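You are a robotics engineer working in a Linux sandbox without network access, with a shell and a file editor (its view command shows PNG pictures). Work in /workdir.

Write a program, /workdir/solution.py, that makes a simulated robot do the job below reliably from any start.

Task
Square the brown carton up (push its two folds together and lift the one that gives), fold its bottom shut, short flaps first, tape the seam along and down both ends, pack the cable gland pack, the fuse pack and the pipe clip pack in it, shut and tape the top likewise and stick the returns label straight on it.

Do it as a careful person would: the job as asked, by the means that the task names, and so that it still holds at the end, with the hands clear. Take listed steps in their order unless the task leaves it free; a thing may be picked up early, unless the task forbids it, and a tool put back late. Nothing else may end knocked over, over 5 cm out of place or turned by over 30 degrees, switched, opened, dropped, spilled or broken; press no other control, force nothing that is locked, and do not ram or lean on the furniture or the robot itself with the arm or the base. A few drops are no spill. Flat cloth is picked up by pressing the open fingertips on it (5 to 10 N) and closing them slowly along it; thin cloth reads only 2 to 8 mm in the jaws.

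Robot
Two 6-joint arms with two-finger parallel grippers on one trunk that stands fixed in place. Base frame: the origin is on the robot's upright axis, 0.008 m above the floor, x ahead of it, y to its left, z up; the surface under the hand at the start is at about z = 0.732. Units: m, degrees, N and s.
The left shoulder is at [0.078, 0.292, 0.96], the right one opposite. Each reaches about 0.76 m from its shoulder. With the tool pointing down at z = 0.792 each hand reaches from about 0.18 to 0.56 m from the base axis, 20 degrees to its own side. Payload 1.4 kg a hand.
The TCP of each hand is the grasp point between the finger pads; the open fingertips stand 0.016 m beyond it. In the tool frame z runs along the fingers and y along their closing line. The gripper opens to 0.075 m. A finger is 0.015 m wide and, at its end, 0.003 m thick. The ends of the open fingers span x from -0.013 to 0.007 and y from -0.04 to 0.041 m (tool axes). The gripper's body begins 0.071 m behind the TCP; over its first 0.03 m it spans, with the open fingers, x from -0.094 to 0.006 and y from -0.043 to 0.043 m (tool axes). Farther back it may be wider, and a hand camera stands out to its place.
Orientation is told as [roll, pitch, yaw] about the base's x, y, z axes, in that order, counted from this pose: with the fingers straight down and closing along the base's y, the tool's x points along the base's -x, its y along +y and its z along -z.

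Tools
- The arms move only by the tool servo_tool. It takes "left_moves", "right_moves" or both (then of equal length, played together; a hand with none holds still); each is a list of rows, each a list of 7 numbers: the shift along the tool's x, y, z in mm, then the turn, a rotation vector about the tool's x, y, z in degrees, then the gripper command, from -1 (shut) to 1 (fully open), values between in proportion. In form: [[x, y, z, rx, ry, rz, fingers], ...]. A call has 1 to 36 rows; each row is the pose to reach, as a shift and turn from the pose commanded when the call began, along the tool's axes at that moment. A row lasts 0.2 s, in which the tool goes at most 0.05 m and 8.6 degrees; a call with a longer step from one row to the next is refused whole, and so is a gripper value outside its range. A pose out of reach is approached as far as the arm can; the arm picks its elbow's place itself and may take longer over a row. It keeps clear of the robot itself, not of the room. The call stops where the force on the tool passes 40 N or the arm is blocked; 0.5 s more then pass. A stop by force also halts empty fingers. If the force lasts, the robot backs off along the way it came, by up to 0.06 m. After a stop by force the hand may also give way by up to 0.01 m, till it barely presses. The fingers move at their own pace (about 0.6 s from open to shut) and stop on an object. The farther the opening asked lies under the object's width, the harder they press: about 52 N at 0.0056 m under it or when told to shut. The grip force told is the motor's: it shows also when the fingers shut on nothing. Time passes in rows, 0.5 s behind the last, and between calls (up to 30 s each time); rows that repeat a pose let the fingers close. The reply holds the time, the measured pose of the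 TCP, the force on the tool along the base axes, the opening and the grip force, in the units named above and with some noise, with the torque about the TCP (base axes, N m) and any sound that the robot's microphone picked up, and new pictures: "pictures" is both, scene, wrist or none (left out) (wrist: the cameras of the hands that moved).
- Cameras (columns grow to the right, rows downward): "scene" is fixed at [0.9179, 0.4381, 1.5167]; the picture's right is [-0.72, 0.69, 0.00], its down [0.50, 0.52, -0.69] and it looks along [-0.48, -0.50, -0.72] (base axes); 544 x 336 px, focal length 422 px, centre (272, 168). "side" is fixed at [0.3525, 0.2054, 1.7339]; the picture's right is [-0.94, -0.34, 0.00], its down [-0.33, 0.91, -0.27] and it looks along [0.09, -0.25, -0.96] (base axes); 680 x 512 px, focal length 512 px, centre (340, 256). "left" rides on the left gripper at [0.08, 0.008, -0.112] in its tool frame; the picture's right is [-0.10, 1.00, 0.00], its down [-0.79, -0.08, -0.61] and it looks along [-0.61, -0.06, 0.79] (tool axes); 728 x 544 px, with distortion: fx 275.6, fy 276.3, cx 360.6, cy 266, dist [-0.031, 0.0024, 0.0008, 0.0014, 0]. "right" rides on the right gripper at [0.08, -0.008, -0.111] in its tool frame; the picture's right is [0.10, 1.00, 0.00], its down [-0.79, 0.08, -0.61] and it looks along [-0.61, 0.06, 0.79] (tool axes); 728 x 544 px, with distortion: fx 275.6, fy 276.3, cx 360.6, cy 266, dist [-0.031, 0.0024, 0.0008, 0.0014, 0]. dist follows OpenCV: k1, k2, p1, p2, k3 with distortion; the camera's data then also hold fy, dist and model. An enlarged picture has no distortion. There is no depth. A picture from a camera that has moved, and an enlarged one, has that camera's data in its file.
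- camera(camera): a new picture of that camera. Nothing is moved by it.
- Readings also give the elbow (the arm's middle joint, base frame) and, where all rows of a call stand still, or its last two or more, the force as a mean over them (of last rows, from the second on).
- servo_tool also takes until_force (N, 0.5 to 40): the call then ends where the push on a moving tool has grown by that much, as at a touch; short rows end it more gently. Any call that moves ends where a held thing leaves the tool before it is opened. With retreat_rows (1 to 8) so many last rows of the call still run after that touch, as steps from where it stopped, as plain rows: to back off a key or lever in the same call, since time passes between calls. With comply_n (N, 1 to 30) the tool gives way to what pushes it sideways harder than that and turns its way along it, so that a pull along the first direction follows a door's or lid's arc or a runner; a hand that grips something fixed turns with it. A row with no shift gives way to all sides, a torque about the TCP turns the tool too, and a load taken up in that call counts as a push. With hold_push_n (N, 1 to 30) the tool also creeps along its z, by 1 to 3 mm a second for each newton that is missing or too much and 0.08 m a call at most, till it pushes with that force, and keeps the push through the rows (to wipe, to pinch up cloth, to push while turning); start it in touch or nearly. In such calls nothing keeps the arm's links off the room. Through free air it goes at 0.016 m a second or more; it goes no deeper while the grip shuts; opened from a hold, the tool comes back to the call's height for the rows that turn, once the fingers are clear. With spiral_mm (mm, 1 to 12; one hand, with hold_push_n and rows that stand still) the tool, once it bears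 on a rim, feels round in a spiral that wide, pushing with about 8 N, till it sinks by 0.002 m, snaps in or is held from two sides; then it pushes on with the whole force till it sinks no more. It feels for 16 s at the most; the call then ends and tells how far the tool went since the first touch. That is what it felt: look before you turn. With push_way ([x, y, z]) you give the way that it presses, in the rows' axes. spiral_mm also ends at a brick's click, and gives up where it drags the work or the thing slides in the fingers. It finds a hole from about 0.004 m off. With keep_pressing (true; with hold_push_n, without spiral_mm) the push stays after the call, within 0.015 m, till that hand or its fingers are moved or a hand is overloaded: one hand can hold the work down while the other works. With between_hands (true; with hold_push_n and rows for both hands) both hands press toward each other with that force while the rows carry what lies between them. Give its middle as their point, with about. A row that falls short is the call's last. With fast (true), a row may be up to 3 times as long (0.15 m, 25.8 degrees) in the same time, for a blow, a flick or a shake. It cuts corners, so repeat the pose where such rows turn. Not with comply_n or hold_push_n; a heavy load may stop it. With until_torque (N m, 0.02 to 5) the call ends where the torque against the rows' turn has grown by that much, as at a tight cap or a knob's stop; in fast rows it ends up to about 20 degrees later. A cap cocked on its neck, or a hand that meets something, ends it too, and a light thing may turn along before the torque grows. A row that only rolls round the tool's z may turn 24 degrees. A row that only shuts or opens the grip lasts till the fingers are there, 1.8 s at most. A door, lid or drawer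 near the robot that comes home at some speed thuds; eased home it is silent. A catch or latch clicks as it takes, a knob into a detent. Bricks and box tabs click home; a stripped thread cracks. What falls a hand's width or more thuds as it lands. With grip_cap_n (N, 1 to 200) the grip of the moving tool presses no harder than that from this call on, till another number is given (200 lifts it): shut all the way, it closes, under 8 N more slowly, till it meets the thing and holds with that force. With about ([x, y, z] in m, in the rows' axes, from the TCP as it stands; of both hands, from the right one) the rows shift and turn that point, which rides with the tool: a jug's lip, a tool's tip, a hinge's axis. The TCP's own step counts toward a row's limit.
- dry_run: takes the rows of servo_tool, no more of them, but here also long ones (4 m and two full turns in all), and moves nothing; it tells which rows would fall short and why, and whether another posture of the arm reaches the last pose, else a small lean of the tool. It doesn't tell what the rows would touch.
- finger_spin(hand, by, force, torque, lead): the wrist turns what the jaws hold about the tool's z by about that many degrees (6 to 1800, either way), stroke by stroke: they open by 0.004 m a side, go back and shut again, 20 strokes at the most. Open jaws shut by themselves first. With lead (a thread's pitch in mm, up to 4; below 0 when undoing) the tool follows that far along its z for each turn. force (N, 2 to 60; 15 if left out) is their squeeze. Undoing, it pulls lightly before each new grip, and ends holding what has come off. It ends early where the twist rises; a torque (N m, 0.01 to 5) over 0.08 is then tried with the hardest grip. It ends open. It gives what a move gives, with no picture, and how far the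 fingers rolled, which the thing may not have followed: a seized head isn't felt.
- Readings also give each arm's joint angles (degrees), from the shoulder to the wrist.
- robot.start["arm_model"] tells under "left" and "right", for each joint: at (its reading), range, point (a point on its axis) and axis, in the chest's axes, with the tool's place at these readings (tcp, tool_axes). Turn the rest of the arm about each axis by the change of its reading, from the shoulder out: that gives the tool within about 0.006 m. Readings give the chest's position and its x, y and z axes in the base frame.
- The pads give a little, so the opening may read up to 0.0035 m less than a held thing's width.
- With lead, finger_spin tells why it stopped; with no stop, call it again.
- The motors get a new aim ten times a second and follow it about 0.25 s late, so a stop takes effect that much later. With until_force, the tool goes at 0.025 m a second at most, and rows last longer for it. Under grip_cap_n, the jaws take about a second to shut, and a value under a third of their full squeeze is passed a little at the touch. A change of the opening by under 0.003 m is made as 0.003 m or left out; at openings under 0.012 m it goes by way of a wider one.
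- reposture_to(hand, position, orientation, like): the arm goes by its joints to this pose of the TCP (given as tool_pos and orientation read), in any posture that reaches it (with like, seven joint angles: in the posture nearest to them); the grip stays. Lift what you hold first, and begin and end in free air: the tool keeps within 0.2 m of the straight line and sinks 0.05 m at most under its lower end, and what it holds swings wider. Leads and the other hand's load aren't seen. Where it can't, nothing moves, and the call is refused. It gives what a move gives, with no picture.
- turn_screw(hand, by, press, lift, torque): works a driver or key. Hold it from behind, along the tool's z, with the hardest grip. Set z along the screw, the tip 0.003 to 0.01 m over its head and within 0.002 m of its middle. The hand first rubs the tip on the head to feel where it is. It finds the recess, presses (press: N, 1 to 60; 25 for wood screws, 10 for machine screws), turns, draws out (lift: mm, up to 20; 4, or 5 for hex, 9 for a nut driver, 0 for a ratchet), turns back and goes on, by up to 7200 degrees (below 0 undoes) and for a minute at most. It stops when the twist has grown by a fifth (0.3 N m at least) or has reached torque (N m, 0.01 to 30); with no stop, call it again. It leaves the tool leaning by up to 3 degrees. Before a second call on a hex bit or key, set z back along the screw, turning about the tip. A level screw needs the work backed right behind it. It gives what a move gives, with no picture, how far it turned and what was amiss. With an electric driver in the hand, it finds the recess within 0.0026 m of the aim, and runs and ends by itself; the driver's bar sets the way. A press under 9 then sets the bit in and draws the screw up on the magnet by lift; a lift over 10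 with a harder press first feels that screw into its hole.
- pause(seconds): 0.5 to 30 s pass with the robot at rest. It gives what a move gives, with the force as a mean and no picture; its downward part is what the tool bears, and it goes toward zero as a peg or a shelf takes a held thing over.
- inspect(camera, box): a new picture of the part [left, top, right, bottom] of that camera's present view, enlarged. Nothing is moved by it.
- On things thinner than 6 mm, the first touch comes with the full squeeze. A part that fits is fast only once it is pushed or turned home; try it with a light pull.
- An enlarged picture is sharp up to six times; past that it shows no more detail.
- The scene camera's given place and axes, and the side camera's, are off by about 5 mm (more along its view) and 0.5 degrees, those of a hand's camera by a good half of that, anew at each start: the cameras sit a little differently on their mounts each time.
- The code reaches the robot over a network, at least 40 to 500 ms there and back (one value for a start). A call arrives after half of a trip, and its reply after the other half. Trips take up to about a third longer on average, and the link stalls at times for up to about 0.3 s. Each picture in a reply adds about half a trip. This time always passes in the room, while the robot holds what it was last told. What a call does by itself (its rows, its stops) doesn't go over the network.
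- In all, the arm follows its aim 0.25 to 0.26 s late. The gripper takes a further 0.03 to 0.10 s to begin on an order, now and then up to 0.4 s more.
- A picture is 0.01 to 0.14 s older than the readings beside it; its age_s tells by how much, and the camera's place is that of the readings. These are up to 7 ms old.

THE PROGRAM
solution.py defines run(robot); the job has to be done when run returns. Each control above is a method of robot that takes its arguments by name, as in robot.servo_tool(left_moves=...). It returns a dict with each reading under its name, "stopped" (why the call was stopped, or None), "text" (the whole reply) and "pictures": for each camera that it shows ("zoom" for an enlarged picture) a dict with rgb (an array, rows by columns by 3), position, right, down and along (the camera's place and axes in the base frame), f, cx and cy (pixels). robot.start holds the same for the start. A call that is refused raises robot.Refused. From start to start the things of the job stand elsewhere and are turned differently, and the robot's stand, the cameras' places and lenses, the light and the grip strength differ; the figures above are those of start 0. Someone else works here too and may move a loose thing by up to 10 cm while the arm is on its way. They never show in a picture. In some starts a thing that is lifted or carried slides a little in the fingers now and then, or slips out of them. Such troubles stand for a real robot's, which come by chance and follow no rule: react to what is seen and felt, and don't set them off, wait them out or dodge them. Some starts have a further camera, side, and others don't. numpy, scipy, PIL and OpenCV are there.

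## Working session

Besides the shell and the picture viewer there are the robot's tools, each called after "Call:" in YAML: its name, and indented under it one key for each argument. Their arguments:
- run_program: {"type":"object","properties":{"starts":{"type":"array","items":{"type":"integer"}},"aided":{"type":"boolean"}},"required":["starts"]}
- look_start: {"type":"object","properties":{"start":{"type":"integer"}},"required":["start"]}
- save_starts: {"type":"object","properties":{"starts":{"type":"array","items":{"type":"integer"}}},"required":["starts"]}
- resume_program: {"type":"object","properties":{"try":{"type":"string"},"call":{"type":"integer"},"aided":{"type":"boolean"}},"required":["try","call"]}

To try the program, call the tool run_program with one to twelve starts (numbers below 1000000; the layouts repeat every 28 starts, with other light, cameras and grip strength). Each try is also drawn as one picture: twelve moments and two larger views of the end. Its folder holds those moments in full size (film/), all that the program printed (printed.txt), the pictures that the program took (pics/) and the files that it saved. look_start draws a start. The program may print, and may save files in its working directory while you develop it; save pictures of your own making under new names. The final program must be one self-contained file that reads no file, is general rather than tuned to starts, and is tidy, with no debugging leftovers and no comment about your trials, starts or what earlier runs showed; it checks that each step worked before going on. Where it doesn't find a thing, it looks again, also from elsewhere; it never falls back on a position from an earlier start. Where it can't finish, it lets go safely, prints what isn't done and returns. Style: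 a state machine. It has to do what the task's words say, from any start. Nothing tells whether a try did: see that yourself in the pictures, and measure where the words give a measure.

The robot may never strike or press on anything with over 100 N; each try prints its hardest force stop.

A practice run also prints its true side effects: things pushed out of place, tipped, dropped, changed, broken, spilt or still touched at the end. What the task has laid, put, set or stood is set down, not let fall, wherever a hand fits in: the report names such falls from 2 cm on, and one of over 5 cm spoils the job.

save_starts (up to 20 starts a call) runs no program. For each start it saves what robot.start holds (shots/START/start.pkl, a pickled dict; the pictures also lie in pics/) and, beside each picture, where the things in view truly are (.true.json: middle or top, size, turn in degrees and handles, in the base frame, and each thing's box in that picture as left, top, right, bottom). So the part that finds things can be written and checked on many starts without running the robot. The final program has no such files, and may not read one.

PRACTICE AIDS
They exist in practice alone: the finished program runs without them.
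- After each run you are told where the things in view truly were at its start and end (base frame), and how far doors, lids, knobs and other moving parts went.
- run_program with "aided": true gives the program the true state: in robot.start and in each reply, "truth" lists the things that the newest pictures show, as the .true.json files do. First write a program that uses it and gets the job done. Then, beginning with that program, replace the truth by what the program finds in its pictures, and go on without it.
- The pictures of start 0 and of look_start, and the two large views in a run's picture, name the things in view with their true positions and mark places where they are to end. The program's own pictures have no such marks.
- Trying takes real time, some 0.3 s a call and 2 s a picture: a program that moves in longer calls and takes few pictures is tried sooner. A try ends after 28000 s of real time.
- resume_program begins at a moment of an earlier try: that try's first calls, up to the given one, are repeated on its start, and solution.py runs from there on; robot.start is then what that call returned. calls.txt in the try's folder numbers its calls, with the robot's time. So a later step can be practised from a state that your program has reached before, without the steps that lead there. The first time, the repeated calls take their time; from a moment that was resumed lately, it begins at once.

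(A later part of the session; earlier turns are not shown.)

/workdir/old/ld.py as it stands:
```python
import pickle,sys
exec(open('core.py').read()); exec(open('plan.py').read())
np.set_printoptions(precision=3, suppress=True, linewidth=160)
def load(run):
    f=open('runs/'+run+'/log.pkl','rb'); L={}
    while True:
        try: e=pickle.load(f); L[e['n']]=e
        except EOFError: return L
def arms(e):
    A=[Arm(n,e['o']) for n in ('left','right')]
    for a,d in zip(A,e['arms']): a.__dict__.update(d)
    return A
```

```bash
cd /workdir && ./lg 163_437 345 464 | cut -c1-220 | head -150
```

```text
  345 settle r 559,-356,787 e -1,1,0 F -0,-0,-0 g 22
  346 put r 564,-360,782 e 3,-3,8 F 0,-0,-1 g 22
  347 release r 438,-504,761 e 2,-3,1 F -1,-0,-0 g 22
  348 grip r 435,-504,761 e -1,-2,1 F -0,-0,-0 g 50
  349 release r 424,-517,822 e -4,0,-1 F -0,-0,-0 g 50
~ 351 tape gun True 2 share 0.91 ('467,-425', 60) ('445,-458,775', 62.0)
= 351 turn_over 599s wall 87 bbf=90 fbf=90 lbf=90 rbf=90 @437,-80,872 y-39 t90
= 351 turn 599s wall 87 bbf=90 fbf=90 lbf=90 rbf=90 @437,-80,872 y-39 t90
  352 travel l 308,-22,863 e -2,1,-2 F 1,-1,-0 g 0
  353 travel r 532,-201,872 e 0,-1,2 F -0,1,-1 g 0
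~ 357 carton 0.8173913043478261 4 tape 0.42 445,-84,872 y-39.8 c92 0,0,0,0
  358 settle l 312,-23,864 e 1,0,-1 F 2,-2,-1 g 0
  359 lead l 330,-41,866 e 0,-2,1 F 4,-4,-3 g 0 | r 513,-186,867 e 0,-2,-4 F 0,1,-0 g 0
  360 lead l 332,-42,868 e 2,-3,3 F 5,-5,-2 g 0 | r 509,-184,867 e -3,1,-4 F -2,2,-0 g 0
  361 lead l 332,-43,869 e 2,-4,4 F 7,-7,-2 g 0 | r 508,-183,867 e -5,2,-4 F -5,5,-0 g 0
  362 lead l 334,-44,879 e 3,-5,11 F 7,-6,-1 g 0 | r 510,-183,875 e -3,2,1 F -5,4,0 g 0
  363 lead l 384,-1,873 e -1,-7,5 F 2,-3,2 g 0 | r 513,-184,877 e 0,3,3 F -4,5,1 g 0
  364 lead l 394,-6,964 e 9,-13,31 F 2,-3,-0 g 0 | r 495,-165,942 e -18,22,3 F -0,-0,2 g 0
  365 lead l 385,5,970 e -1,-1,1 F -1,2,1 g 0 | r 510,-184,950 e -3,2,3 F 0,-1,0 g 0
!reach 366 right [ -9.  59.  40.  90.  21. -62.]
  366 lead l 366,35,975 e -1,-2,1 F -3,4,2 g 0 | r 538,-216,950 e 7,0,-2 F -1,-1,0 g 0
!reach 367 right [ -9.  58.  34.  90.  21. -62.]
  367 lead l 366,36,1024 e -1,-1,-0 F -3,3,2 g 0 | r 553,-219,989 e 21,-3,-13 F -2,-1,1 g 0
!SETBACK 367 the carton has slipped from between the hands ['turn:2513', 'lift_by_walls:2237', 'lead:2227']
turn: the carton has slipped from between the hands
!reach 368 right [ -9.  56.  34.  90.  21. -62.]
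  368 come_away l 366,36,1024 e -1,-1,-0 F -3,3,2 g 0 | r 553,-219,989 e 21,-3,-13 F -2,-1,1 g 0
  369 travel l 307,299,1021 e -0,-1,-1 F -0,0,1 g 0
!reach 370 right [ -7.  47.  39.  90.  33. -50.]
!SHORT 370 right row 5 (row 5: joint 4 at its end (1 is at the shoulder); short by 0.019 m and 5.0 degrees)
!RECOVER 371 Setback('an arm has fallen short') ['come_away:2863', 'come_away:2708', 'retrace:2753', 'rest:1791', 'travel:464', 'go:452', 'move:399', 'play:2828
recover: an arm has fallen short
  372 come_away l 307,299,1021 e -0,-1,-1 F -0,0,1 g 0 | r 465,-236,1022 e 0,-0,-1 F -0,0,-0 g 0
  373 travel l 307,299,1021 e -0,-1,-1 F -0,0,1 g 0
  374 travel r 307,-301,1021 e -0,-1,-0 F 0,0,0 g 0
= 374 turn 630s wall 88 bbf=90 fbf=90 lbf=90 rbf=90 @336,-133,826 y-57 t168
  375 travel l 331,135,982 e 0,0,-0 F 1,-2,-3 g 0
~ 379 carton 0.0 4 tape 0.00 482,-69,825 y-58.0 c92 0,0,0,0
~ 379 carton 0.0 4 tape 0.00 465,-80,798 y-58.0 c92 0,0,0,0
~ 379 carton 0.0 4 tape 0.00 496,-60,825 y-58.0 c92 0,0,0,0
~ 379 carton 0.0 4 tape 0.00 465,-80,872 y-58.0 c92 0,0,0,0
~ 379 carton 0.0 4 tape 0.00 433,-99,825 y-58.0 c92 0,0,0,0
~ 379 carton 0.0 4 tape 0.00 583,-6,798 y-58.0 c92 0,0,0,0
~ 379 carton 0.0 4 tape 0.00 615,14,825 y-58.0 c92 0,0,0,0
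~ 379 carton 0.0 4 tape 0.00 583,-6,872 y-58.0 c92 0,0,0,0
~ 379 carton 0.0 4 tape 0.00 552,-25,825 y-58.0 c92 0,0,0,0
  380 travel l 334,97,1003 e 0,2,2 F 1,-3,-3 g 0
~ 384 carton 0.0 4 tape 0.00 482,-69,825 y-58.0 c92 0,0,0,0
~ 384 carton 0.0 4 tape 0.00 465,-80,798 y-58.0 c92 0,0,0,0
~ 384 carton 0.0 4 tape 0.00 496,-60,825 y-58.0 c92 0,0,0,0
~ 384 carton 0.0 4 tape 0.00 465,-80,872 y-58.0 c92 0,0,0,0
~ 384 carton 0.0 4 tape 0.00 433,-99,825 y-58.0 c92 0,0,0,0
~ 384 carton 0.0 4 tape 0.00 583,-6,798 y-58.0 c92 0,0,0,0
~ 384 carton 0.0 4 tape 0.00 615,14,825 y-58.0 c92 0,0,0,0
~ 384 carton 0.0 4 tape 0.00 583,-6,872 y-58.0 c92 0,0,0,0
~ 384 carton 0.0 4 tape 0.00 552,-25,825 y-58.0 c92 0,0,0,0
  385 travel r 384,-166,986 e 0,2,-1 F -0,-0,1 g 0
~ 389 carton 0.0 4 tape 0.00 482,-69,825 y-58.0 c92 0,0,0,0
~ 389 carton 0.0 4 tape 0.00 465,-80,798 y-58.0 c92 0,0,0,0
~ 389 carton 0.0 4 tape 0.00 496,-60,825 y-58.0 c92 0,0,0,0
~ 389 carton 0.0 4 tape 0.00 465,-80,872 y-58.0 c92 0,0,0,0
~ 389 carton 0.0 4 tape 0.00 433,-99,825 y-58.0 c92 0,0,0,0
~ 389 carton 0.0 4 tape 0.00 583,-6,798 y-58.0 c92 0,0,0,0
~ 389 carton 0.0 4 tape 0.00 615,14,825 y-58.0 c92 0,0,0,0
~ 389 carton 0.0 4 tape 0.00 583,-6,872 y-58.0 c92 0,0,0,0
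~ 389 carton 0.0 4 tape 0.00 552,-25,825 y-58.0 c92 0,0,0,0
!SETBACK 389 the carton is not as it should be ['turn:2509', 'locate:1924']
turn: the carton is not as it should be
  390 come_away l 334,97,1003 e 0,2,2 F 1,-3,-2 g 0 | r 384,-166,985 e -0,2,-1 F -0,-0,2 g 0
  391 travel l 306,302,1022 e -2,2,-0 F -1,-0,4 g 0
  392 travel r 306,-300,1021 e -1,-0,-1 F -0,-0,0 g 0
= 392 turn 668s wall 88 bbf=90 fbf=90 lbf=90 rbf=90 @336,-133,826 y-57 t168
  393 travel l 332,134,981 e 1,-0,-2 F 1,-1,-3 g 0
~ 397 carton 0.0 4 tape 0.00 482,-69,825 y-58.0 c92 0,0,0,0
~ 397 carton 0.0 4 tape 0.00 465,-80,798 y-58.0 c92 0,0,0,0
~ 397 carton 0.0 4 tape 0.00 496,-60,825 y-58.0 c92 0,0,0,0
~ 397 carton 0.0 4 tape 0.00 465,-80,872 y-58.0 c92 0,0,0,0
~ 397 carton 0.0 4 tape 0.00 433,-99,825 y-58.0 c92 0,0,0,0
~ 397 carton 0.0 4 tape 0.00 583,-6,798 y-58.0 c92 0,0,0,0
~ 397 carton 0.0 4 tape 0.00 615,14,825 y-58.0 c92 0,0,0,0
~ 397 carton 0.0 4 tape 0.00 583,-6,872 y-58.0 c92 0,0,0,0
~ 397 carton 0.0 4 tape 0.00 552,-25,825 y-58.0 c92 0,0,0,0
  398 travel l 335,95,1003 e 1,-0,2 F 0,-1,-0 g 0
~ 402 carton 0.0 4 tape 0.00 482,-69,825 y-58.0 c92 0,0,0,0
~ 402 carton 0.0 4 tape 0.00 465,-80,798 y-58.0 c92 0,0,0,0
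~ 402 carton 0.0 4 tape 0.00 496,-60,825 y-58.0 c92 0,0,0,0
~ 402 carton 0.0 4 tape 0.00 465,-80,872 y-58.0 c92 0,0,0,0
~ 402 carton 0.0 4 tape 0.00 433,-99,825 y-58.0 c92 0,0,0,0
~ 402 carton 0.0 4 tape 0.00 583,-6,798 y-58.0 c92 0,0,0,0
~ 402 carton 0.0 4 tape 0.00 615,14,825 y-58.0 c92 0,0,0,0
~ 402 carton 0.0 4 tape 0.00 583,-6,872 y-58.0 c92 0,0,0,0
~ 402 carton 0.0 4 tape 0.00 552,-25,825 y-58.0 c92 0,0,0,0
  403 travel r 386,-167,987 e 2,1,0 F 0,1,-1 g 0
~ 407 carton 0.0 4 tape 0.00 482,-69,825 y-58.0 c92 0,0,0,0
~ 407 carton 0.0 4 tape 0.00 465,-80,798 y-58.0 c92 0,0,0,0
~ 407 carton 0.0 4 tape 0.00 496,-60,825 y-58.0 c92 0,0,0,0
~ 407 carton 0.0 4 tape 0.00 465,-80,872 y-58.0 c92 0,0,0,0
~ 407 carton 0.0 4 tape 0.00 433,-99,825 y-58.0 c92 0,0,0,0
~ 407 carton 0.0 4 tape 0.00 583,-6,798 y-58.0 c92 0,0,0,0
~ 407 carton 0.0 4 tape 0.00 615,14,825 y-58.0 c92 0,0,0,0
~ 407 carton 0.0 4 tape 0.00 583,-6,872 y-58.0 c92 0,0,0,0
~ 407 carton 0.0 4 tape 0.00 552,-25,825 y-58.0 c92 0,0,0,0
!SETBACK 407 the carton is not as it should be ['turn:2509', 'locate:1924']
turn: the carton is not as it should be
  408 come_away l 334,95,1003 e 1,-1,2 F 0,-1,-1 g 0 | r 386,-167,986 e 2,1,-1 F -0,0,0 g 0
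  409 travel l 306,300,1023 e -2,-0,1 F -0,0,3 g 0
  410 travel r 306,-302,1022 e -2,-2,0 F -0,0,-0 g 0
= 410 turn 705s wall 88 bbf=90 fbf=90 lbf=90 rbf=90 @336,-133,826 y-57 t168
  411 travel l 331,134,983 e -0,-0,-0 F 1,-1,-3 g 0
~ 415 carton 0.0 4 tape 0.00 482,-69,825 y-58.0 c92 0,0,0,0
~ 415 carton 0.0 4 tape 0.00 465,-80,798 y-58.0 c92 0,0,0,0
~ 415 carton 0.0 4 tape 0.00 496,-60,825 y-58.0 c92 0,0,0,0
~ 415 carton 0.0 4 tape 0.00 465,-80,872 y-58.0 c92 0,0,0,0
~ 415 carton 0.0 4 tape 0.00 433,-99,825 y-58.0 c92 0,0,0,0
~ 415 carton 0.0 4 tape 0.00 583,-6,798 y-58.0 c92 0,0,0,0
~ 415 carton 0.0 4 tape 0.00 615,14,825 y-58.0 c92 0,0,0,0
~ 415 carton 0.0 4 tape 0.00 583,-6,872 y-58.0 c92 0,0,0,0
~ 415 carton 0.0 4 tape 0.00 552,-25,825 y-58.0 c92 0,0,0,0
  416 travel l 334,96,1002 e 0,-0,1 F 0,-1,0 g 0
~ 420 carton 0.0 4 tape 0.00 482,-69,825 y-58.0 c92 0,0,0,0
~ 420 carton 0.0 4 tape 0.00 465,-80,798 y-58.0 c92 0,0,0,0
~ 420 carton 0.0 4 tape 0.00 496,-60,825 y-58.0 c92 0,0,0,0
~ 420 carton 0.0 4 tape 0.00 465,-80,872 y-58.0 c92 0,0,0,0
~ 420 carton 0.0 4 tape 0.00 433,-99,825 y-58.0 c92 0,0,0,0
~ 420 carton 0.0 4 tape 0.00 583,-6,798 y-58.0 c92 0,0,0,0
~ 420 carton 0.0 4 tape 0.00 615,14,825 y-58.0 c92 0,0,0,0
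~ 420 carton 0.0 4 tape 0.00 583,-6,872 y-58.0 c92 0,0,0,0
~ 420 carton 0.0 4 tape 0.00 552,-25,825 y-58.0 c92 0,0,0,0
  421 travel r 386,-169,986 e 2,-2,-1 F 1,1,-1 g 0
~ 425 carton 0.0 4 tape 0.00 482,-69,825 y-58.0 c92 0,0,0,0
~ 425 carton 0.0 4 tape 0.00 465,-80,798 y-58.0 c92 0,0,0,0
~ 425 carton 0.0 4 tape 0.00 496,-60,825 y-58.0 c92 0,0,0,0
~ 425 carton 0.0 4 tape 0.00 465,-80,872 y-58.0 c92 0,0,0,0
~ 425 carton 0.0 4 tape 0.00 433,-99,825 y-58.0 c92 0,0,0,0
~ 425 carton 0.0 4 tape 0.00 583,-6,798 y-58.0 c92 0,0,0,0
~ 425 carton 0.0 4 tape 0.00 615,14,825 y-58.0 c92 0,0,0,0
~ 425 carton 0.0 4 tape 0.00 583,-6,872 y-58.0 c92 0,0,0,0
~ 425 carton 0.0 4 tape 0.00 552,-25,825 y-58.0 c92 0,0,0,0
!SETBACK 425 the carton is not as it should be ['turn:2509', 'locate:1924']
turn: the carton is not as it should be
  426 come_away l 333,96,1002 e -0,0,1 F 0,-1,-0 g 0 | r 386,-169,986 e 2,-2,-1 F 1,1,-1 g 0
  427 travel l 305,300,1022 e -3,0,0 F -0,0,3 g 0
  428 travel r 304,-299,1020 e -4,1,-2 F -1,-1,2 g 0
= 428 turn 747s wall 88 bbf=90 fbf=90 lbf=90 @336,-133,826 y-57 t168
  429 travel l 332,135,980 e 1,1,-3 F 0,-1,-2 g 0
~ 433 carton 0.0 4 tape 0.00 482,-69,825 y-58.0 c92 0,0,0,0
~ 433 carton 0.0 4 tape 0.00 465,-80,798 y-58.0 c92 0,0,0,0
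~ 433 carton 0.0 4 tape 0.00 496,-60,825 y-58.0 c92 0,0,0,0
~ 433 carton 0.0 4 tape 0.00 465,-80,872 y-58.0 c92 0,0,0,0
~ 433 carton 0.0 4 tape 0.00 433,-99,825 y-58.0 c92 0,0,0,0
```

```bash
cd /workdir && cat job4.py && wc -l *.py | tail -40
```

```text
class Packing(Taping):
    """Turning the carton over and filling it."""

    def turn_over(self):
        """From here on the carton's frame points to its top."""
        self.carton = Carton(self.carton.B @ pose(R=rot(X, 180)), 180 - self.carton.corner, OPENED, SHUT)
        return self.turn

    def turn(self):
        """Lifted off its middle, the carton swings round by a quarter turn. If it has slipped, it may have rolled onto any side."""
        there = self.work @ ON_ITS_SIDE
        if self.carton.others:
            below = place(spot_of(there), self.room.z)
            self.carton.B, self.carton.others = there, [B for y in (-0.02, 0.12) for B in self.carton.postures(below @ pose(y * Y))]
            self.look_at(self.left, app(there, -0.11 * X), (0.36, 0.43))
            self.locate()
        distance, angle = apart(self.carton.B, there)
        if self.carton.B[2, 2] > 0.5 or distance < 0.035 and angle < 12:
            return self.stand
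        self.lift_by_walls(PIVOT, 0.187 if angle > 60 else 0.135, there)
        return self.turn

    def take_pack(self):
        arm, room = self.left, self.room
        pack = next((pack for pack in room.packs if 'pack the ' + pack.name not in self.done), None)
        if pack is None:
            return self.fold_short_flaps
        self.centre()
        try:
            plan_packing(arm, room, pack, self.carton)
        except Setback:
            self.put_aside(pack, app(self.carton.B, rim(0.3, 0.24, FLOOR)))
        self.fetch(arm, pack, lambda: plan_packing(arm, room, pack, self.carton))
        return self.stow_pack

    def stow_pack(self):
        body, arm, B = self.body, self.left, self.carton.B
        pack = next(pack for pack in self.room.packs if pack.held is not None)
        self.stand_by(self.right, [Balls(arm.balls(ik(arm.sign, way_in(B, pack, pack.held))[0]).reshape(-1, 4))])
        body.travel(arm, way_in(B, pack, pack.held)[0], self.obstacles())
        self.check_hold(arm, pack)
        if self.moved():
            return self.stow_pack
        poses = list(way_in(B, pack, pack.held))
        for k, T in enumerate(poses[:-1]):
            body.go(arm, T, speed=0.06)
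            if np.linalg.norm(arm.error()) > 0.018:
                body.go(arm, poses[k::-1], speed=0.06)
                raise Setback('the hand does not go into the carton')
            body.settle(arm, tries=2)
        for aside in np.outer([0, 0.005, 0.009], np.sign(BERTHS[pack.name].across) * B[:3, 1]):
            above, down = (shifted(T, aside) for T in poses[-2:])
            body.go(arm, [above, down, Way(down, -1.5 * Z)], speed=0.04)
            if arm.error()[2] < 0.005:
                break
        if arm.error()[2] > 0.02:
            body.go(arm, poses[::-1], speed=0.06)
            raise Setback('the %s does not go down into the carton' % pack.name)
        arm.carry()
        pack.T, pack.held = arm.T @ inv(pack.held), None
        body.go(arm, arm.goal)
        body.grip(arm, pack.size[1] + 0.007)
        body.go(arm, poses[-2::-1], speed=0.06)
        if not self.inside(pack):
            pack.fallen = True
            raise Setback('the %s is not in the carton' % pack.name)
        return self.take_pack

    def inside(self, pack):
        """Looks into the carton from above, and counts a pack as packed if its colour shows there.
        A little of that will do if something covers the card where the pack was laid."""
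        self.rest(self.left, self.obstacles(), -20)
        self.look_at(self.right, app(self.carton.B, 0.03 * X), (0.33, 0.38), 0.97)
        view = self.eyes.view('right')
        area = view.read(pack.colour, app(self.carton.B, grid((-0.1, -0.07), (0.1, 0.07), 0.005, 0)))[0].sum() * 0.005 ** 2
        card, seen = view.read('brown', app(pack.T, grid(-pack.size / 4, pack.size / 4, 0.005, pack.size[2])))
        covered = not pack.fallen and card.sum() < 0.5 * seen.sum()
        if area > (0.01 if covered else 0.12) * pack.size[0] * pack.size[1]:
            self.done.add('pack the ' + pack.name)
        return 'pack the ' + pack.name in self.done
    19 mk.py
    13 mont.py
     9 mt.py
    97 p1.py
    17 pk.py
   150 plan.py
     8 q.py
    12 rl.py
   340 room.py
   260 see.py
    15 slips.py
  2883 solution.py
   250 step1.py
   104 step2.py
    97 step3.py
    39 step4.py
    32 step5.py
    14 sub.py
     2 t.py
     2 t1.py
    31 t2.py
     4 t2b.py
    13 t2c.py
     3 t3.py
    18 t4.py
    10 t5.py
    22 t6.py
    19 t7.py
     7 t8.py
    15 tn.py
    14 top.py
    15 tr.py
    15 viz.py
    29 wm.py
    19 x1.py
    21 x2.py
     6 x3.py
     5 x4.py
    11 x5.py
  6575 total
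```

```bash
cd /workdir && cat job1.py && cat step1.py
```

```text
class Squaring(Looking):
    """From the flat carton to the tube that stands bottom up."""

    def arrange(self):
        """Makes room: puts packs aside and slides the flat carton to where both hands can get at its folds."""
        room, body = self.room, self.body
        if self.carton and self.glimpse():
            return self.stand
        self.carton, self.work = None, plan_place(room)
        if self.setbacks['square']:
            room.flat.gauge(self.glances(room.flat.T[:3, 3], 0.3))
        if room.flat.corner > FLAT:
            return self.square
        for _ in range(5):
            self.sight(room.flat)
            path, claimed = plan_layout(body.arms, room, self.work)
            for pack in room.packs:
                if pack.block().distance(claimed).min() < 0.01 or not in_reach(self.left, pack, pack_holds(pack), room.around(pack)):
                    self.put_aside(pack, claimed)
            if len(path) == 1:
                return self.square
            choices = [(0, 0.1, 0.01), (-0.04, 0.15, 0.01), (-0.09, 0.16, 0.01)], [(0, -0.1, 0.011)]
            self.slide(body.arms, room.flat, path, [points @ path[3, :3, :3] for points in choices], room.around())
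        raise Setback('the flat carton does not slide into place')

    def square(self):
        """Pushes the folds together, lifts the right one, and folds the carton well past square, since it springs back.
        With each attempt the right finger meets its fold at another height."""
        body, room = self.body, self.room
        slants = rate_squaring(body.arms, room.flat.T[None], room.around(*room.packs))[1][0]
        gap = (0.011, 0.007, 0.014)[self.setbacks['square'] % 3]

        def ways(stage, force, down=(0, 0), raised=0.0):
            A, B = (room.flat.T @ T for T in at_folds(*stage, slants=slants, gap=gap))
            push = force * unit(app(B, TIP) - app(A, TIP))
            return (Way(A, push * [1, 1, 0] - down[0] * Z, 0),
                    Way(shifted(B, raised * Z), -push - down[1] * Z, np.interp(stage[0], [20, 45], [gap, 0.025])))

        def squeeze(*steps, speed=0.06):
            for step in steps:
                body.move(*ways(*step), speed=speed)
                if max(np.linalg.norm(arm.error()) for arm in body.arms) > 0.065:
                    raise Setback('a finger has slipped off its fold')
            return np.linalg.norm(app(self.left.T, TIP) - app(self.right.T, TIP))

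        def let_go():
            body.move(*(backed(arm.goal, 0.05) for arm in body.arms), speed=0.1)

        def prise():
            span = squeeze((beside, 0, (4, 3)), ((FLAT,), 8, (4, 3)), ((FLAT,), 12, (5, 4)), speed=0.05)
            squeeze(((FLAT,), 14, (5, -1), 0.02), ((FLAT,), 21, (6, -1), 0.03), speed=0.04)
            if squeeze(*OPENING[:3]) > span - 0.011:
                squeeze(((18,), 13, (4, 0)), ((FLAT,), 10), (beside, 0))
                let_go()
                raise Setback('the carton has not opened')
            return OPENING[3:]

        corner = room.flat.corner
        beside = corner, 0, 0.035, 0.009 if corner == FLAT else 0.015
        self.bring({arm: Way(shifted(way.T, 0.04 * Z), gap=way.gap) for arm, way in zip(body.arms, ways(beside, 0))})
        if not self.sight(room.flat):
            return self.arrange
        squeeze((beside, 0), speed=0.05)
        squeeze(*prise() if corner == FLAT else [((corner,), 5, (4, 0))] + [step for step in OPENING if step[0][0] > corner])
        squeeze(*((overfolded(angle), 5, (-0.5, -0.5)) for angle in (90, 110, 125, 140)), speed=0.08)
        body.wait(8)
        squeeze(((120, 22, 0.08), 3), ((97, 0, 0.09), 1.5), ((88, 0, 0.09), 0.5), ((80, 0, 0.09, 0.012), 0))
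        let_go()
        self.carton = Carton(room.flat.T @ LYING)
        if not self.glimpse() or self.right.clearance(self.right.q, self.carton.blocks()) < 0.015:
            self.pull_free(ways((90, 0, 0.09), 0)[1].T)
        if abs(self.carton.corner - 90) < 15:
            self.done.add('square the carton')
        return self.stand

    def pull_free(self, T):
        """The carton comes along with the right hand if a fingertip is caught in the slot between two flaps. That hand
        then returns to its pose at the fold, and the left one holds the carton down and askew, which widens the slot."""
        body, (left, right) = self.body, self.body.arms
        self.carton = Carton(self.room.flat.T @ LYING)
        body.go(right, T, speed=0.06)
        R, off = gripping(-Z, 70, True)
        poses = at(app(self.carton.B, [(0.02, 0.079 + up, 0) for up in (0.04, 0)]), R)
        above, on = Options(left, poses, [self.obstacles()] * 2, 0, off).best(right.balls(right.q)[None]).poses
        body.travel(left, above, self.obstacles(), 0)
        body.go(left, [on, Way(on, -8 * Z)], speed=0.05)
        askew = self.carton.B[:3, :2] @ [cos(110), sin(110) - 1] * WIDTH
        body.move(Way(shifted(on, askew), -8 * Z), [shifted(T, askew), backed(shifted(T, askew), 0.08), backed(T, 0.07)], speed=0.04)
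        body.go(left, [Way(on, -4 * Z), on, above], speed=0.06)
        body.clear(left, right)
        self.locate()

    def stand(self):
        """Takes the lying carton by its upper flap and stands it on its other end."""
        if self.carton.others:
            self.locate()
        if self.carton.B[2, 2] > 0.5:
            return self.take_pack if self.carton.upper_end() == 'top' else self.turn_gun
        self.lift_by_flap(0.02 * Y, 0.102, self.work @ ON_ITS_SIDE if self.carton.lower == SHUT else self.room.flat.T @ LYING)
        return self.stand

    def lift_by_flap(self, *otherwise):
        """Stands the carton at the work place. Where the hand cannot get at the flap, it is lifted by its walls instead."""
        body, arm, carton = self.body, self.left, self.carton
        path = stand_path(carton, self.work)
        try:
            poses, balls, _ = plan_stand(arm, path, carton.corner, self.room.around())
        except Setback:
            return self.lift_by_walls(*otherwise)
        self.stand_by(self.right, [Balls(balls.reshape(-1, 4))] + [block for B in path for block in carton.at(B).blocks()])
        body.travel(arm, poses[0], self.obstacles(), 0.05)
        if self.moved():
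            return
        body.go(arm, [poses[1], Way(shifted(poses[1], 0.005 * Z), gap=0.018)], speed=0.1)
        if body.grip(arm, 0, 40) < 0.001:
            raise Setback('the flap was missed')
        arm.carry(1.0, app(inv(poses[2]), path[1, :3, 3]))
        standing = shifted(self.work, -carton.ends()[0] * Z)
        carton.others = [standing, carton.B]
        body.go(arm, list(poses[2:-2]), speed=0.12)
        body.settle(arm)
        body.go(arm, poses[-2], speed=0.04)
        carton.B = standing
        arm.carry()
        body.go(arm, [poses[-2], Way(poses[-2], gap=0.012)], rest=3)
        body.grip(arm, 0.05)
        body.go(arm, poses[-1], speed=0.1)
        self.locate()

    def lift_by_walls(self, pivot, height, there):
        """Both hands lift the carton between two fingertips, under which it is free to swing, and set it down in a new pose."""
        body, carton = self.body, self.carton
        try:
            path, plans = plan_lift(body.arms, carton, there, pivot, self.room.z + height, self.room.around())
        except Setback:
            return self.shove(there)

        def lead(k, squeeze, lift=0.0, speed=0.06):
            axle = path[k][:3, 0]
            body.move(*(Way(plan.poses[k], arm.sign * squeeze * axle + lift * Z) for arm, plan in zip(body.arms, plans)), speed=speed)
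            errors = np.array([arm.error() for arm in body.arms])
            if (errors[0] - errors[1]) @ axle > 0.024 or np.abs(errors).max() > 0.028:
                ends = [shifted(arm.goal, max(0, error[2]) * Z) for arm, error in zip(body.arms, errors)]
                for out, up in ((0, 0.005), (0.035, 0.01), (0.035, 0.06)):
                    body.move(*(shifted(T, up * Z - out * arm.sign * axle) for arm, T in zip(body.arms, ends)), speed=0.06)
                    body.clear(*body.arms)
                raise Setback('the carton has slipped from between the hands')

        self.bring({arm: Way(plan.poses[0], gap=0) for arm, plan in zip(body.arms, plans)})
        if self.moved():
            return
        body.settle(*body.arms)
        for squeeze in (0, 3, SQUEEZE):
            lead(1, squeeze)
        carton.others = [there, path[3] @ inv(path[2]) @ carton.B]
        for k in (2, 3, 4, 5):
            lead(k, SQUEEZE, 0.5, 0.04)
        carton.B = there
        for k, squeeze in ((5, 3), (5, 0), (6, 0)):
            lead(k, squeeze)
        for arm in body.arms:
            self.rest(arm, self.obstacles())
        self.locate()

    def shove(self, there):
        plan, arm = plan_shove(self.body.arms, self.carton, there, self.room.around())
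        self.prod(arm, plan, self.moved)
        self.locate()

    def centre(self, loose=()):
        """Finds the standing carton, and brings it back to the work place if it has strayed."""
        for _ in range(3):
            B = self.locate(loose)
            off, turn = np.linalg.norm((B - self.work)[:2, 3] - [0.01, 0]), heading(B[:, 0]) - heading(self.work[:, 0])
            if off < 0.04 and -6 < turn < 10 and overreach(B) < max(0.015, overreach(self.work) + 0.012):
                break
            lift = self.lift_by_flap if self.carton.lower == OPENED and max(self.carton.upper) < 30 else self.lift_by_walls
            height = -self.carton.ends()[0]
            lift(0.02 * Z, height + 0.023, self.work @ pose(height * Z, rot(Z, 3)))
        return self.carton.B


# ---------------------------------------------------------------- taking things up and putting them down

Holds = namedtuple('Holds', 'taken held cost')


def backed(poses, by=0.06):
    return poses @ pose(-by * Z)


def way_out(arm, by=0.06):
    """A pose back along the fingers, or more upward where the arm's limits are in the way."""
    poses = np.array([shifted(arm.goal, by * unit(up * Z - arm.goal[:3, 2])) for up in (0, 0.5, 1, 2, 4)])
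    return poses[np.minimum(arm.leeway(poses), 2).argmax()]


def pack_holds(pack, tilts=range(-60, 61, 10), along=0.0, rolls=(-20, -10, 0, 10, 20)):
    """Ways to take a pack across its width. Taken with the jaws askew, it rights itself between them."""
    ways = [(yaw, tilt, roll) for yaw in (0, 180) for tilt in tilts for roll in rolls]
    tip = max(0.006, pack.size[2] - 0.024) * Z
    held = np.array([at(tip + along * cos(yaw) * X, rot(Z, yaw) @ rot(Y, tilt) @ DOWN)[0] for yaw, tilt, _ in ways])
    taken = np.array([shifted(turned(T, tip, X, roll), max(0, 0.04 * sin(abs(roll)) + 0.003 - tip[2]) * Z)
                      for T, (_, _, roll) in zip(held, ways)])
    return Holds(taken, held, np.array([(tilt / 50) ** 2 + (roll / 400 / pack.size[2]) ** 2 for _, tilt, roll in ways]))


def plan_carry(arm, thing, holds, spots, around, cost=0.0):
    """How to take a thing and where of the spots to put it: the tool in its frame, taking and holding, and the spot."""
    gap = thing.load.gap
    taking = rate_holds(arm, thing.T @ holds.taken, around, gap, holds.cost)
    good = np.flatnonzero(taking < taking.min() + 2.5)
    putting = rate_holds(arm, (spots[:, None] @ holds.held[good]).reshape(-1, 4, 4), around, gap,
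                         np.add.outer(cost + np.zeros(len(spots)), taking[good]).ravel())
    spot, k = divmod(putting.argmin(), len(good))
    return holds.taken[good[k]], holds.held[good[k]], spots[spot]


def plan_aside(arm, packer, room, pack, work, claimed, around):
    """A plan for an arm to put a pack clear of the claimed space, where it is easy to take for packing."""
    spots = places(np.arange(0.2, 0.74, 0.02), np.arange(-0.06, 0.66 if arm is packer else 0.1, 0.02), range(-75, 76, 15), room.z)
    outline = grid((-0.05, -0.04), (0.05, 0.04), 0.02, 0.01).reshape(-1, 3)
    free = np.minimum(spacing(spots, outline, around[1:] + claimed), room.inset(spots[:, :3, 3]) - 0.05)
    good = free > 0.008
    holds, later = pack_holds(pack, (-40, -50, -60), rolls=[0]), room.around(pack) + [Block(work, (0.23, 0.16, 0.36))] * (arm is packer)
    cost = rate_holds(packer, (spots[good][:, None] @ holds.held[:3]).reshape(-1, 4, 4), later, OPEN,
                      np.add.outer(2 * np.exp(-free[good] / 0.02), [0, 0.4, 2]).ravel()).reshape(-1, 3).min(1)
    best = np.argsort(cost)[:min(120, np.isfinite(cost).sum())]
    spots = np.concatenate([spots[good][best] @ pose(R=rot(Z, turn)) for turn in (0, 180)])
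    return plan_carry(arm, pack, pack_holds(pack), spots, around, np.tile(cost[best], 2))


# ---------------------------------------------------------------- squaring the carton and standing it up

LYING, SQUEEZE = pose((-0.02, 0, 0.079), rot(X, 90)), 7
# Steps of opening the carton: the angle at its corners, the push between its folds, and the push of each hand downward.
OPENING = [((18,), 20, (5, 0)), ((26,), 16, (4, 0)), ((34,), 13, (4, 0)), ((45,), 9, (4, 0)), ((57,), 6, (4, 0)), ((70,), 5, (3, 0))]


def at_folds(corner, roll=0.0, foot=0.035, off=0.0, slants=(0, 0), gap=0.011):
    """The two tools at the folds of the opening carton, in the frame of the flat one. The carton is opened by
    `corner` and rolled about its lowest hinge, which lies at `foot`. While it is flat the trailing fingers stand
    on the table, which puts the leading ones at the height of the folds."""
    hinge = np.array([foot, 0, BOARD])
    folds = hinge + LENGTH * (sin(roll) * Z - cos(roll) * X), hinge + WIDTH * (cos(corner - roll) * X + sin(corner - roll) * Z)
    across, notched = unit(folds[1] - folds[0]), ramp(corner, 20, 70)
    left = rot(Z, slants[0] / 3) @ rot(X, slants[0]) @ rot(Y, -np.interp(corner, [30, 70, 140], [20, 35, 48]))
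    right = rot(X, slants[1]) @ rot(Y, np.interp(corner, [0, 70, 140], [25, 50, 58]))
    return (at(folds[0] - (0.003 + off) * across, left @ aim(-Z, x=-Y), TIP + [0.005, -0.003, 0])[0],
            at(folds[1] + (0.002 - 0.006 * notched + off) * across, right @ aim(-Z, x=-Y), TIP + [0.005, (0.003 + gap / 2) * (1 - notched), 0])[0])


def overfolded(corner):
    """The roll that keeps the folds level while the carton is folded past square, and where its foot is then."""
    return corner, 0.6 * max(0, corner - 70), np.interp(corner, [70, 140], [0.035, 0.06])


def stand_path(carton, work):
    """The carton on its way to stand at the work place, with its seam level. Hanging by its flap it droops, so
    it is turned a little past upright."""
    B, path = carton.B, []
    turn = wrap(heading(work[:, 0]) - heading(B[:, 0]))
    roll = heading((B[:3, :3].T @ rot(Z, -turn) @ work[:3, 1])[1:])
    for t, past, lift in ((0, 0, 0), (0.25, 0, 0.015), (0.5, 0, 0.025), (0.8, 0, 0.025), (1, 6, 0.02), (1, 3.5, 0)):
        R = rot(Z, turn * t) @ B[:3, :3] @ rot(X, roll * t - past)
        foot = min(R[2] @ (0, y, z) for y in (-0.079, 0.079) for z in carton.ends())
        path.append(pose((*blend(B, work, t)[:2, 3], work[2, 3] + lift - foot), R))


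def plan_stand(arm, path, corner, around):
    """The tool holds the upper long flap along the path. It comes at it a little from above."""
    ways, choices = [], np.array([(slant, dip) for slant in range(-60, 1, 10) for dip in (12, 20)])
    for slant, dip in choices:
        poses = path @ flap_frame(pose(), 1, 0, corner) @ pose((0, 0.075 * cos(corner), 0.057), rot(X, slant) @ aim(-Z, x=Y))
        poses[0] = turned(poses[0], poses[0, :3, 3], path[0, :3, 0], -dip)
        ways.append([shifted(poses[0], 0.05 * path[0, :3, 2]), *poses, backed(poses[-1], 0.07)])
    return Options(arm, ways, [around] * len(ways[0]), 0.05, (choices[:, 0] / 50) ** 2 + (choices[:, 1] - 12) / 6).best()


def overreach(spots):
    """How much farther places are from the left shoulder than suits its hand."""
    return np.linalg.norm(spots[..., :2, 3] - [0.078, 0.292], axis=-1) - 0.585


def plan_place(room):
    """Where the carton is best stood to be worked on: clear of the table's edge, and within the left hand's reach."""
    spots = places(np.arange(0.38, 0.55, 0.005), np.arange(-0.2, -0.02, 0.005), (-42, -44, -46), room.z)
    off = (spots[:, :2, 3] - [0.435, -0.09]) / [0.03, 0.04]
    cost = dot(off, off) + ((heading(spots[:, :, 0].T) - np.interp(spots[:, 0, 3], [0.45, 0.51], [-46, -42])) / 2) ** 2
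    outline = rim(0.228, 0.158, 0.03)
    for thing, wanted in ((room.leaflet, 0.06), (room.label, 0.08)):
        cost += np.exp((wanted - spacing(spots, outline, [thing.block()])) / 0.02)
    cost += np.exp((0.135 - room.inset(spots[:, :3, 3])) / 0.015)
    return spots[(cost + np.exp(overreach(spots) / 0.005)).argmin()]


def rate_squaring(arms, spots, around):
    """For each place of the flat carton, the cost of squaring it there and the slants of the two tools."""
    slants = np.arange(0, 31, 10)
    stages = np.array([[at_folds(*stage, slants=(slant, slant)) for stage in
                        ((FLAT, 0, 0.035, 0.012), (70,), overfolded(135), (85, 0, 0.09, 0.03))] for slant in slants])
    costs = np.array([Options(arm, (spots[:, None, None] @ stages[:, :, k]).reshape(-1, 4, 4, 4), [around[1:]] * 4, 0.015,
                              np.tile((slants / 22) ** 2, len(spots)), 5000, False).rating.reshape(len(spots), -1)
                      for k, arm in enumerate(arms)])
    return costs.min(2).sum(0), slants[costs.argmin(2)].T


def plan_layout(arms, room, work):
    """The path along which the flat carton is slid to where it can be squared and stood up (one pose if it lies
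    there), and the points of the table that all this claims."""
    F, around = room.flat.T, room.around(*room.packs)
    things = [thing.block() for thing in (room.leaflet, room.label, room.gun)]
    outline, overhang = rim(0.374, 0.253, 0.01), [Block(room.label.T, (0.076, 0.114, 1))]
    claim = np.vstack([outline, rim(0.5, 0.08, 0.01)])
    spots = places(work[0, 3] + np.arange(-0.08, 0.07, 0.02), np.arange(-0.24, 0.05, 0.02), range(-110, -59, 10), room.z)
    free = np.minimum(spacing(spots, outline, things), spacing(spots, outline, overhang))
    spots = np.array([F, *spots[(free > 0.02) & (room.inset(spots[:, :3, 3]) > 0.12)]])
    cost = rate_squaring(arms, spots, around)[0] + [2 * (T != F).any() + np.dot(apart(T, F), [5, 0.02]) for T in spots]
    cost += 1.5 * sum(spacing(spots, claim, [pack.block()]) < 0.015 for pack in room.packs)
    least, best = min(0.012, spacing(F, outline, things) - 0.002), (np.inf,)
    for k in np.argsort(cost):
        if cost[k] >= best[0]:
            break
        stand = stand_path(Carton(spots[k] @ LYING), work)
        slides = [np.array([shifted(blend(F, spots[k], t), -swerve * np.sqrt(4 * t * (1 - t)) * room.edge[:3, 0])
                            for t in np.linspace(0, 1, 7 if k else 1)]) for swerve in (0, 0.03, 0.06)]
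        slides = [path for path in slides if spacing(path, outline, things).min() > least]
        with suppress(Setback):
            total = (cost[k] + plan_stand(arms[0], stand, 90, around).cost
                     + np.exp((0.012 - spacing(stand, cuboid((0.25, 0.158, 0.253)), around[1:])) / 0.008).sum())
            if slides and total < best[0]:
                points = [app(T, outline) for T in slides[0]] + [app(spots[k], claim), app(work, grid((-0.2, -0.12), (0.2, 0.12), 0.04, 0.01))]
                best = total, slides[0], np.vstack([p.reshape(-1, 3) for p in points])
    if len(best) == 1:
        raise Setback('there is no room to square the carton')
    return best[1:]


def plan_slide(arms, path, choices, obstacles):
    """Each arm has a choice of points to press on, the best one first."""
    R, off = gripping(-Z, 71, True)
    options = [Options(arm, np.concatenate([at([app(T, point) for T in path] + [app(path[0], point + 0.03 * Z)], R) for point in points]),
                       [obstacles] * (len(path) + 1), 0, np.add.outer(range(len(points)), 2 * off).ravel())
               for arm, points in zip(arms, choices)]
    return [plan._replace(poses=plan.poses[:-1]) for plan in (together(*options) if len(arms) == 2 else [options[0].best()])]


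def plan_lift(arms, carton, there, pivot, high, around):
    """Two fingertips on the end walls are an axle. It turns the carton just off the table, then goes up, and comes down
    forward so that a hanging edge does not dig in. Returns the axle's path and the arms' plans."""
    first, last = (pose(app(T, pivot), rot(Z, heading(T[:, 0]))) for T in (carton.B, there))
    low, before = first[2, 3] + 0.003, last @ pose(-0.5 * (high - last[2, 3]) * Y)
    path = [first] * 2 + [shifted(T, (z - T[2, 3]) * Z) for T, z in ((first, low), (before, low), (before, high))] + [last] * 2
    swing = [blend(inv(first) @ carton.B @ pose(pivot), inv(last) @ there @ pose(pivot), t) @ inv(pose(pivot)) for t in np.linspace(0, 1, 5)]
    scenes = [around + [block for B in swing[:1 if k < 4 else 5] for block in carton.at(T @ B).blocks()] for k, T in enumerate(path)]
    options = []
    for arm, contact in zip(arms, (TIP, TIP + 0.008 * X)):
        R, off = gripping(arm.sign * (first + last)[:3, 0], 68)
        poses = at([app(T, -arm.sign * (0.115 + gap) * X) for T, gap in zip(path, (0.025, 0, 0, 0, 0, 0, 0.025))], R, contact)
        free = arm.leeway(arm.pressing(poses[:, 1:-1], arm.sign * SQUEEZE * first[:3, 0])).min(1)
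        options.append(Options(arm, poses, scenes, 0, 2 * off + 3 * np.exp(-free.clip(-20) / 3)))
    return path, together(*options)


def plan_shove(arms, carton, there, around):
    """One fingertip pushes low on a wall, so that the carton slides and turns toward a pose. Returns the plan and the arm."""
    B, found = carton.B, []
    up, half = B[2, :3].round(), np.array([0.114, 0.079, 0.05])
    wanted = np.r_[(there - B)[:2, 3], 0.3 * np.radians(wrap(heading(there[:, 0]) - heading(B[:, 0])))]
    for out, along, arm in product([out for out in (X, -X, Y, -Y) if not out @ up], (-0.8, 0, 0.8), arms):
        lever, push = B[:3, :3] @ (half * (out + along * cross(up, out))), -B[:3, :3] @ out
        spin = cross(lever, push)[2] / (0.1 ** 2 + lever @ lever)
        motion = np.r_[(push - spin * cross(Z, lever))[:2], 0.3 * spin]
        length = min(0.05, wanted @ motion / (motion @ motion))
        if length > 0.005:
            R, off = gripping(push, 61)
            poses = at([B[:3, 3] + lever - 0.04 * Z + d * push for d in (-0.025, length)], R)
            with suppress(Setback):
                cost = 2 * off + 200 * np.linalg.norm(wanted - length * motion)
                found.append((Options(arm, poses, [around + carton.blocks(), around], 0, cost).best(), arm))
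    if not found:
        raise Setback('the carton is out of reach')
    return min(found, key=lambda way: way[0].cost)


def plan_topple(arms, room, thing, around):
    """A fingertip pushes over a thing that stands on edge: the gun onto its plate, a pack onto either face.
    A low one would only slide, so it is rolled over by its top. Returns the plan and the arm."""
    thick, found = thing.size[2], []
    middle = app(thing.T, [*thing.pieces[0].mean(0)[:2], thick / 2])
    top = middle + (middle[2] - room.z) * Z
    for side, arm in product([-1] if thing is room.gun else [-1, 1], arms):
        push = side * thing.T[:3, 2]
        landing = middle + 0.06 * push
        tight = np.exp((0.04 - min(room.inset(landing), *(o.distance(landing) for o in around[1:]))) / 0.02)
        if top[2] - room.z > 2 * thick:
            (R, off), stroke = leaning(push, 112), [(-0.025 - thick / 2, -0.011), (0.008 + 0.4 * thick, -0.011)]
        else:
            (R, off), stroke = gripping(unit(-Z - 0.3 * push), 50, True), [(0.004, 0.025), (0.004, -0.006), (0.055, -0.013), (0.055, 0.025)]
        poses = at([top + along * push + up * Z for along, up in stroke], R)
        with suppress(Setback):
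            found.append((Options(arm, poses, [around + [thing.block()]] + [around] * (len(stroke) - 1), 0, 2 * off + tight).best(), arm))
    if not found:
        raise Setback('the %s is out of reach' % thing.name)
    return min(found, key=lambda way: way[0].cost)


def in_reach(arm, thing, holds, around, worst=5):
    with suppress(Setback):
        return rate_holds(arm, thing.T @ holds.taken, around, thing.load.gap, holds.cost).min() < worst


def rate_holds(arm, poses, around, gap, cost):
    return Options(arm, np.stack([backed(poses), poses], 1), [around] * 2, gap, cost).rating


def plan_draw(arms, room, thing, points, around):
    """A straight path that brings a thing nearer to the first arm, and an arm that can lead it there by one of its points."""
    home = np.array([0.35, 0.3, room.z] if arms[0].sign > 0 else [0.42, -0.45, thing.T[2, 3]]) - thing.T[:3, 3]
    paths = np.array([[shifted(thing.T, t * rot(Z, turn) @ unit(home)) for t in np.linspace(0, length, 6)]
                      for turn in range(-80, 81, 10) for length in (0.06, 0.1, 0.14, 0.18)])
    ends = paths[:, -1, :3, 3]
    free = np.minimum(spacing(paths[:, 1:], rim(*thing.size[:2], 0) + thing.middle, around[1:]).min(1), room.inset(ends) - 0.05)
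    cost = np.linalg.norm(ends - thing.T[:3, 3] - home, axis=1) + 0.1 * np.exp(-free / 0.01)
    for path, arm in product(paths[cost.argsort()[:8]], arms):
        with suppress(Setback):
            plan_slide([arm], path, [points], around)
            return path, arm
    raise Setback('the %s is out of reach' % thing.name)
```

```bash
cd /workdir && ls; cat lt; cat ld.py | head -60
```

```text
__pycache__
bad0.pkl
bad1.pkl
cal.pkl
cal2.py
cal3.py
chk.py
core.py
da
dev.py
dry.py
drystub.py
e.py
ends.py
g.py
g1.py
g2.py
g3.py
holds.pkl
holds2.pkl
job0.py
job1.py
job2.py
job3.py
job4.py
job5.py
job9.py
last
last.sh
lay.pkl
lay.py
lay2.py
lay_old.pkl
ld.py
lg
log.pkl
log.txt
lt
map1.py
map2.py
maps.py
meas.pkl
mk.py
mont.py
mt.py
old
p1.py
pics
pk.py
plan.py
q.py
rg
rips
rl.py
room.py
rooms.pkl
runs
see.py
shots
show.sh
slips.py
sm
solution.py
start0
step1.py
step2.py
step3.py
step4.py
step5.py
sub.py
t.py
t1.py
t2.py
t2b.py
t2c.py
t3.py
t4.py
t5.py
t6.py
t7.py
t8.py
tn.py
top.py
tr.py
v
viz.py
wm.py
works.pkl
x1.py
x2.py
x3.py
x4.py
x5.py
#!/bin/bash
# short log: lt RUN_NN [head]
sed 's/wall [0-9]* [^@]*@/@/; s/ g 0//g; s/\(carton [01]\.[0-9][0-9]\)[0-9]*/\1/' runs/${1/_/_start}/log.txt | grep -v " settle " | cut -c1-${W:-135} | head -${2:-70}
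import mk,sys,glob
exec(compile(mk.source()+open('dev.py').read(),'solution.py','exec')); print=_print
def load(run,kind): return [(n,loads(b)) for k,n,b in mk.records(run) if k==kind]
def state(run,name,k=0): return [e for n,e in load(run,'state') if e['state']==name][k]
def draw(v,*shapes,w=None):
    im=(v.rgb*(1-0.4*v.hidden[...,None]*[0,1,0])).clip(0,255).astype('u1')[...,::-1].copy()
    for pieces,c in zip(shapes,[(0,255,0),(0,0,255),(255,0,255)]*9):
        for p in v.project(v.outline(pieces,0.006)[0]): cv2.circle(im,(int(p[0]+.5),int(p[1]+.5)),1,c,-1)
    return im
def sheet(ims,cols,w):
    h=w*3//4; o=[]
    for i in ims:
        k=min(w/i.shape[1],h/i.shape[0]); i=cv2.resize(i,None,fx=k,fy=k,interpolation=cv2.INTER_AREA)[:h,:w]; c=np.zeros((h,w,3),'u1'); c[:i.shape[0],:i.shape[1]]=i; o.append(c)
    o+=[o[0]*0]*(-len(o)%cols); cv2.imwrite('v/m.png',np.vstack([np.hstack(o[i:i+cols]) for i in range(0,len(o),cols)]))
def true_pose(name,T):
    t=T[{'carton':'brown carton','tape gun':'blue tape gun'}.get(name,name)]; R=rot(Z,t['yaw'])
    p=np.array(t['centre'])+R@{'carton':[.075,0,0],'tape gun':[.038,.003,0],'leaflet':[0,-.0965,0]}.get(name,[0,0,0]); p[2]=T['fuse pack']['foot_top_z'][0]
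    return pose(p,R)
def exact(T):
    ref={'':(0,0),' left wall':(-.035,0),' back wall':(.15,0),' right wall':(.185,0)}
    for e,s in (('top',1),('bottom',-1)): ref.update({' front %s flap'%e:(0,s*.088),' back %s flap'%e:(.15,s*.088),' left %s flap'%e:(-.035,s*.0845),' right %s flap'%e:(.185,s*.0845)})
    a=np.array([(*v,0) for k,v in ref.items() if 'brown carton'+k in T])-[.075,0,0]; b=np.array([T['brown carton'+k]['centre'] for k in ref if 'brown carton'+k in T])
    r=least_squares(lambda x:(app(place(x,0),a)-b)[:,:2].ravel(),[*b.mean(0)[:2],T['brown carton']['yaw']]); return np.r_[r.x,T['brown carton']['centre'][2]-.002]
def fits(run,*ns,w=400,cols=4):
    V={n:e['view'] for n,e in [(n,loads(b)) for k,n,b in mk.records(run) if k=='view' and any(m-5<=n<=m for m in ns)]}
    sheet([draw(V[k],e['pieces']) for n,e in load(run,'fit') if n in ns for k in e['views']],cols,w)
def arms_at(run,m): return [loads(b)['arms'] for k,n,b in mk.records(run) if k in('move','view') and n==m][0]
def pics(run,*ns): return [loads(b)['view'].rgb.clip(0,255).astype('u1')[...,::-1] for k,n,b in mk.records(run.replace('_','_start')) if k=='view' and n in ns]
def vw(run,n): return [loads(b) for k,m,b in mk.records(run.replace('_','_start')) if k=='view' and m==n][0]
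```

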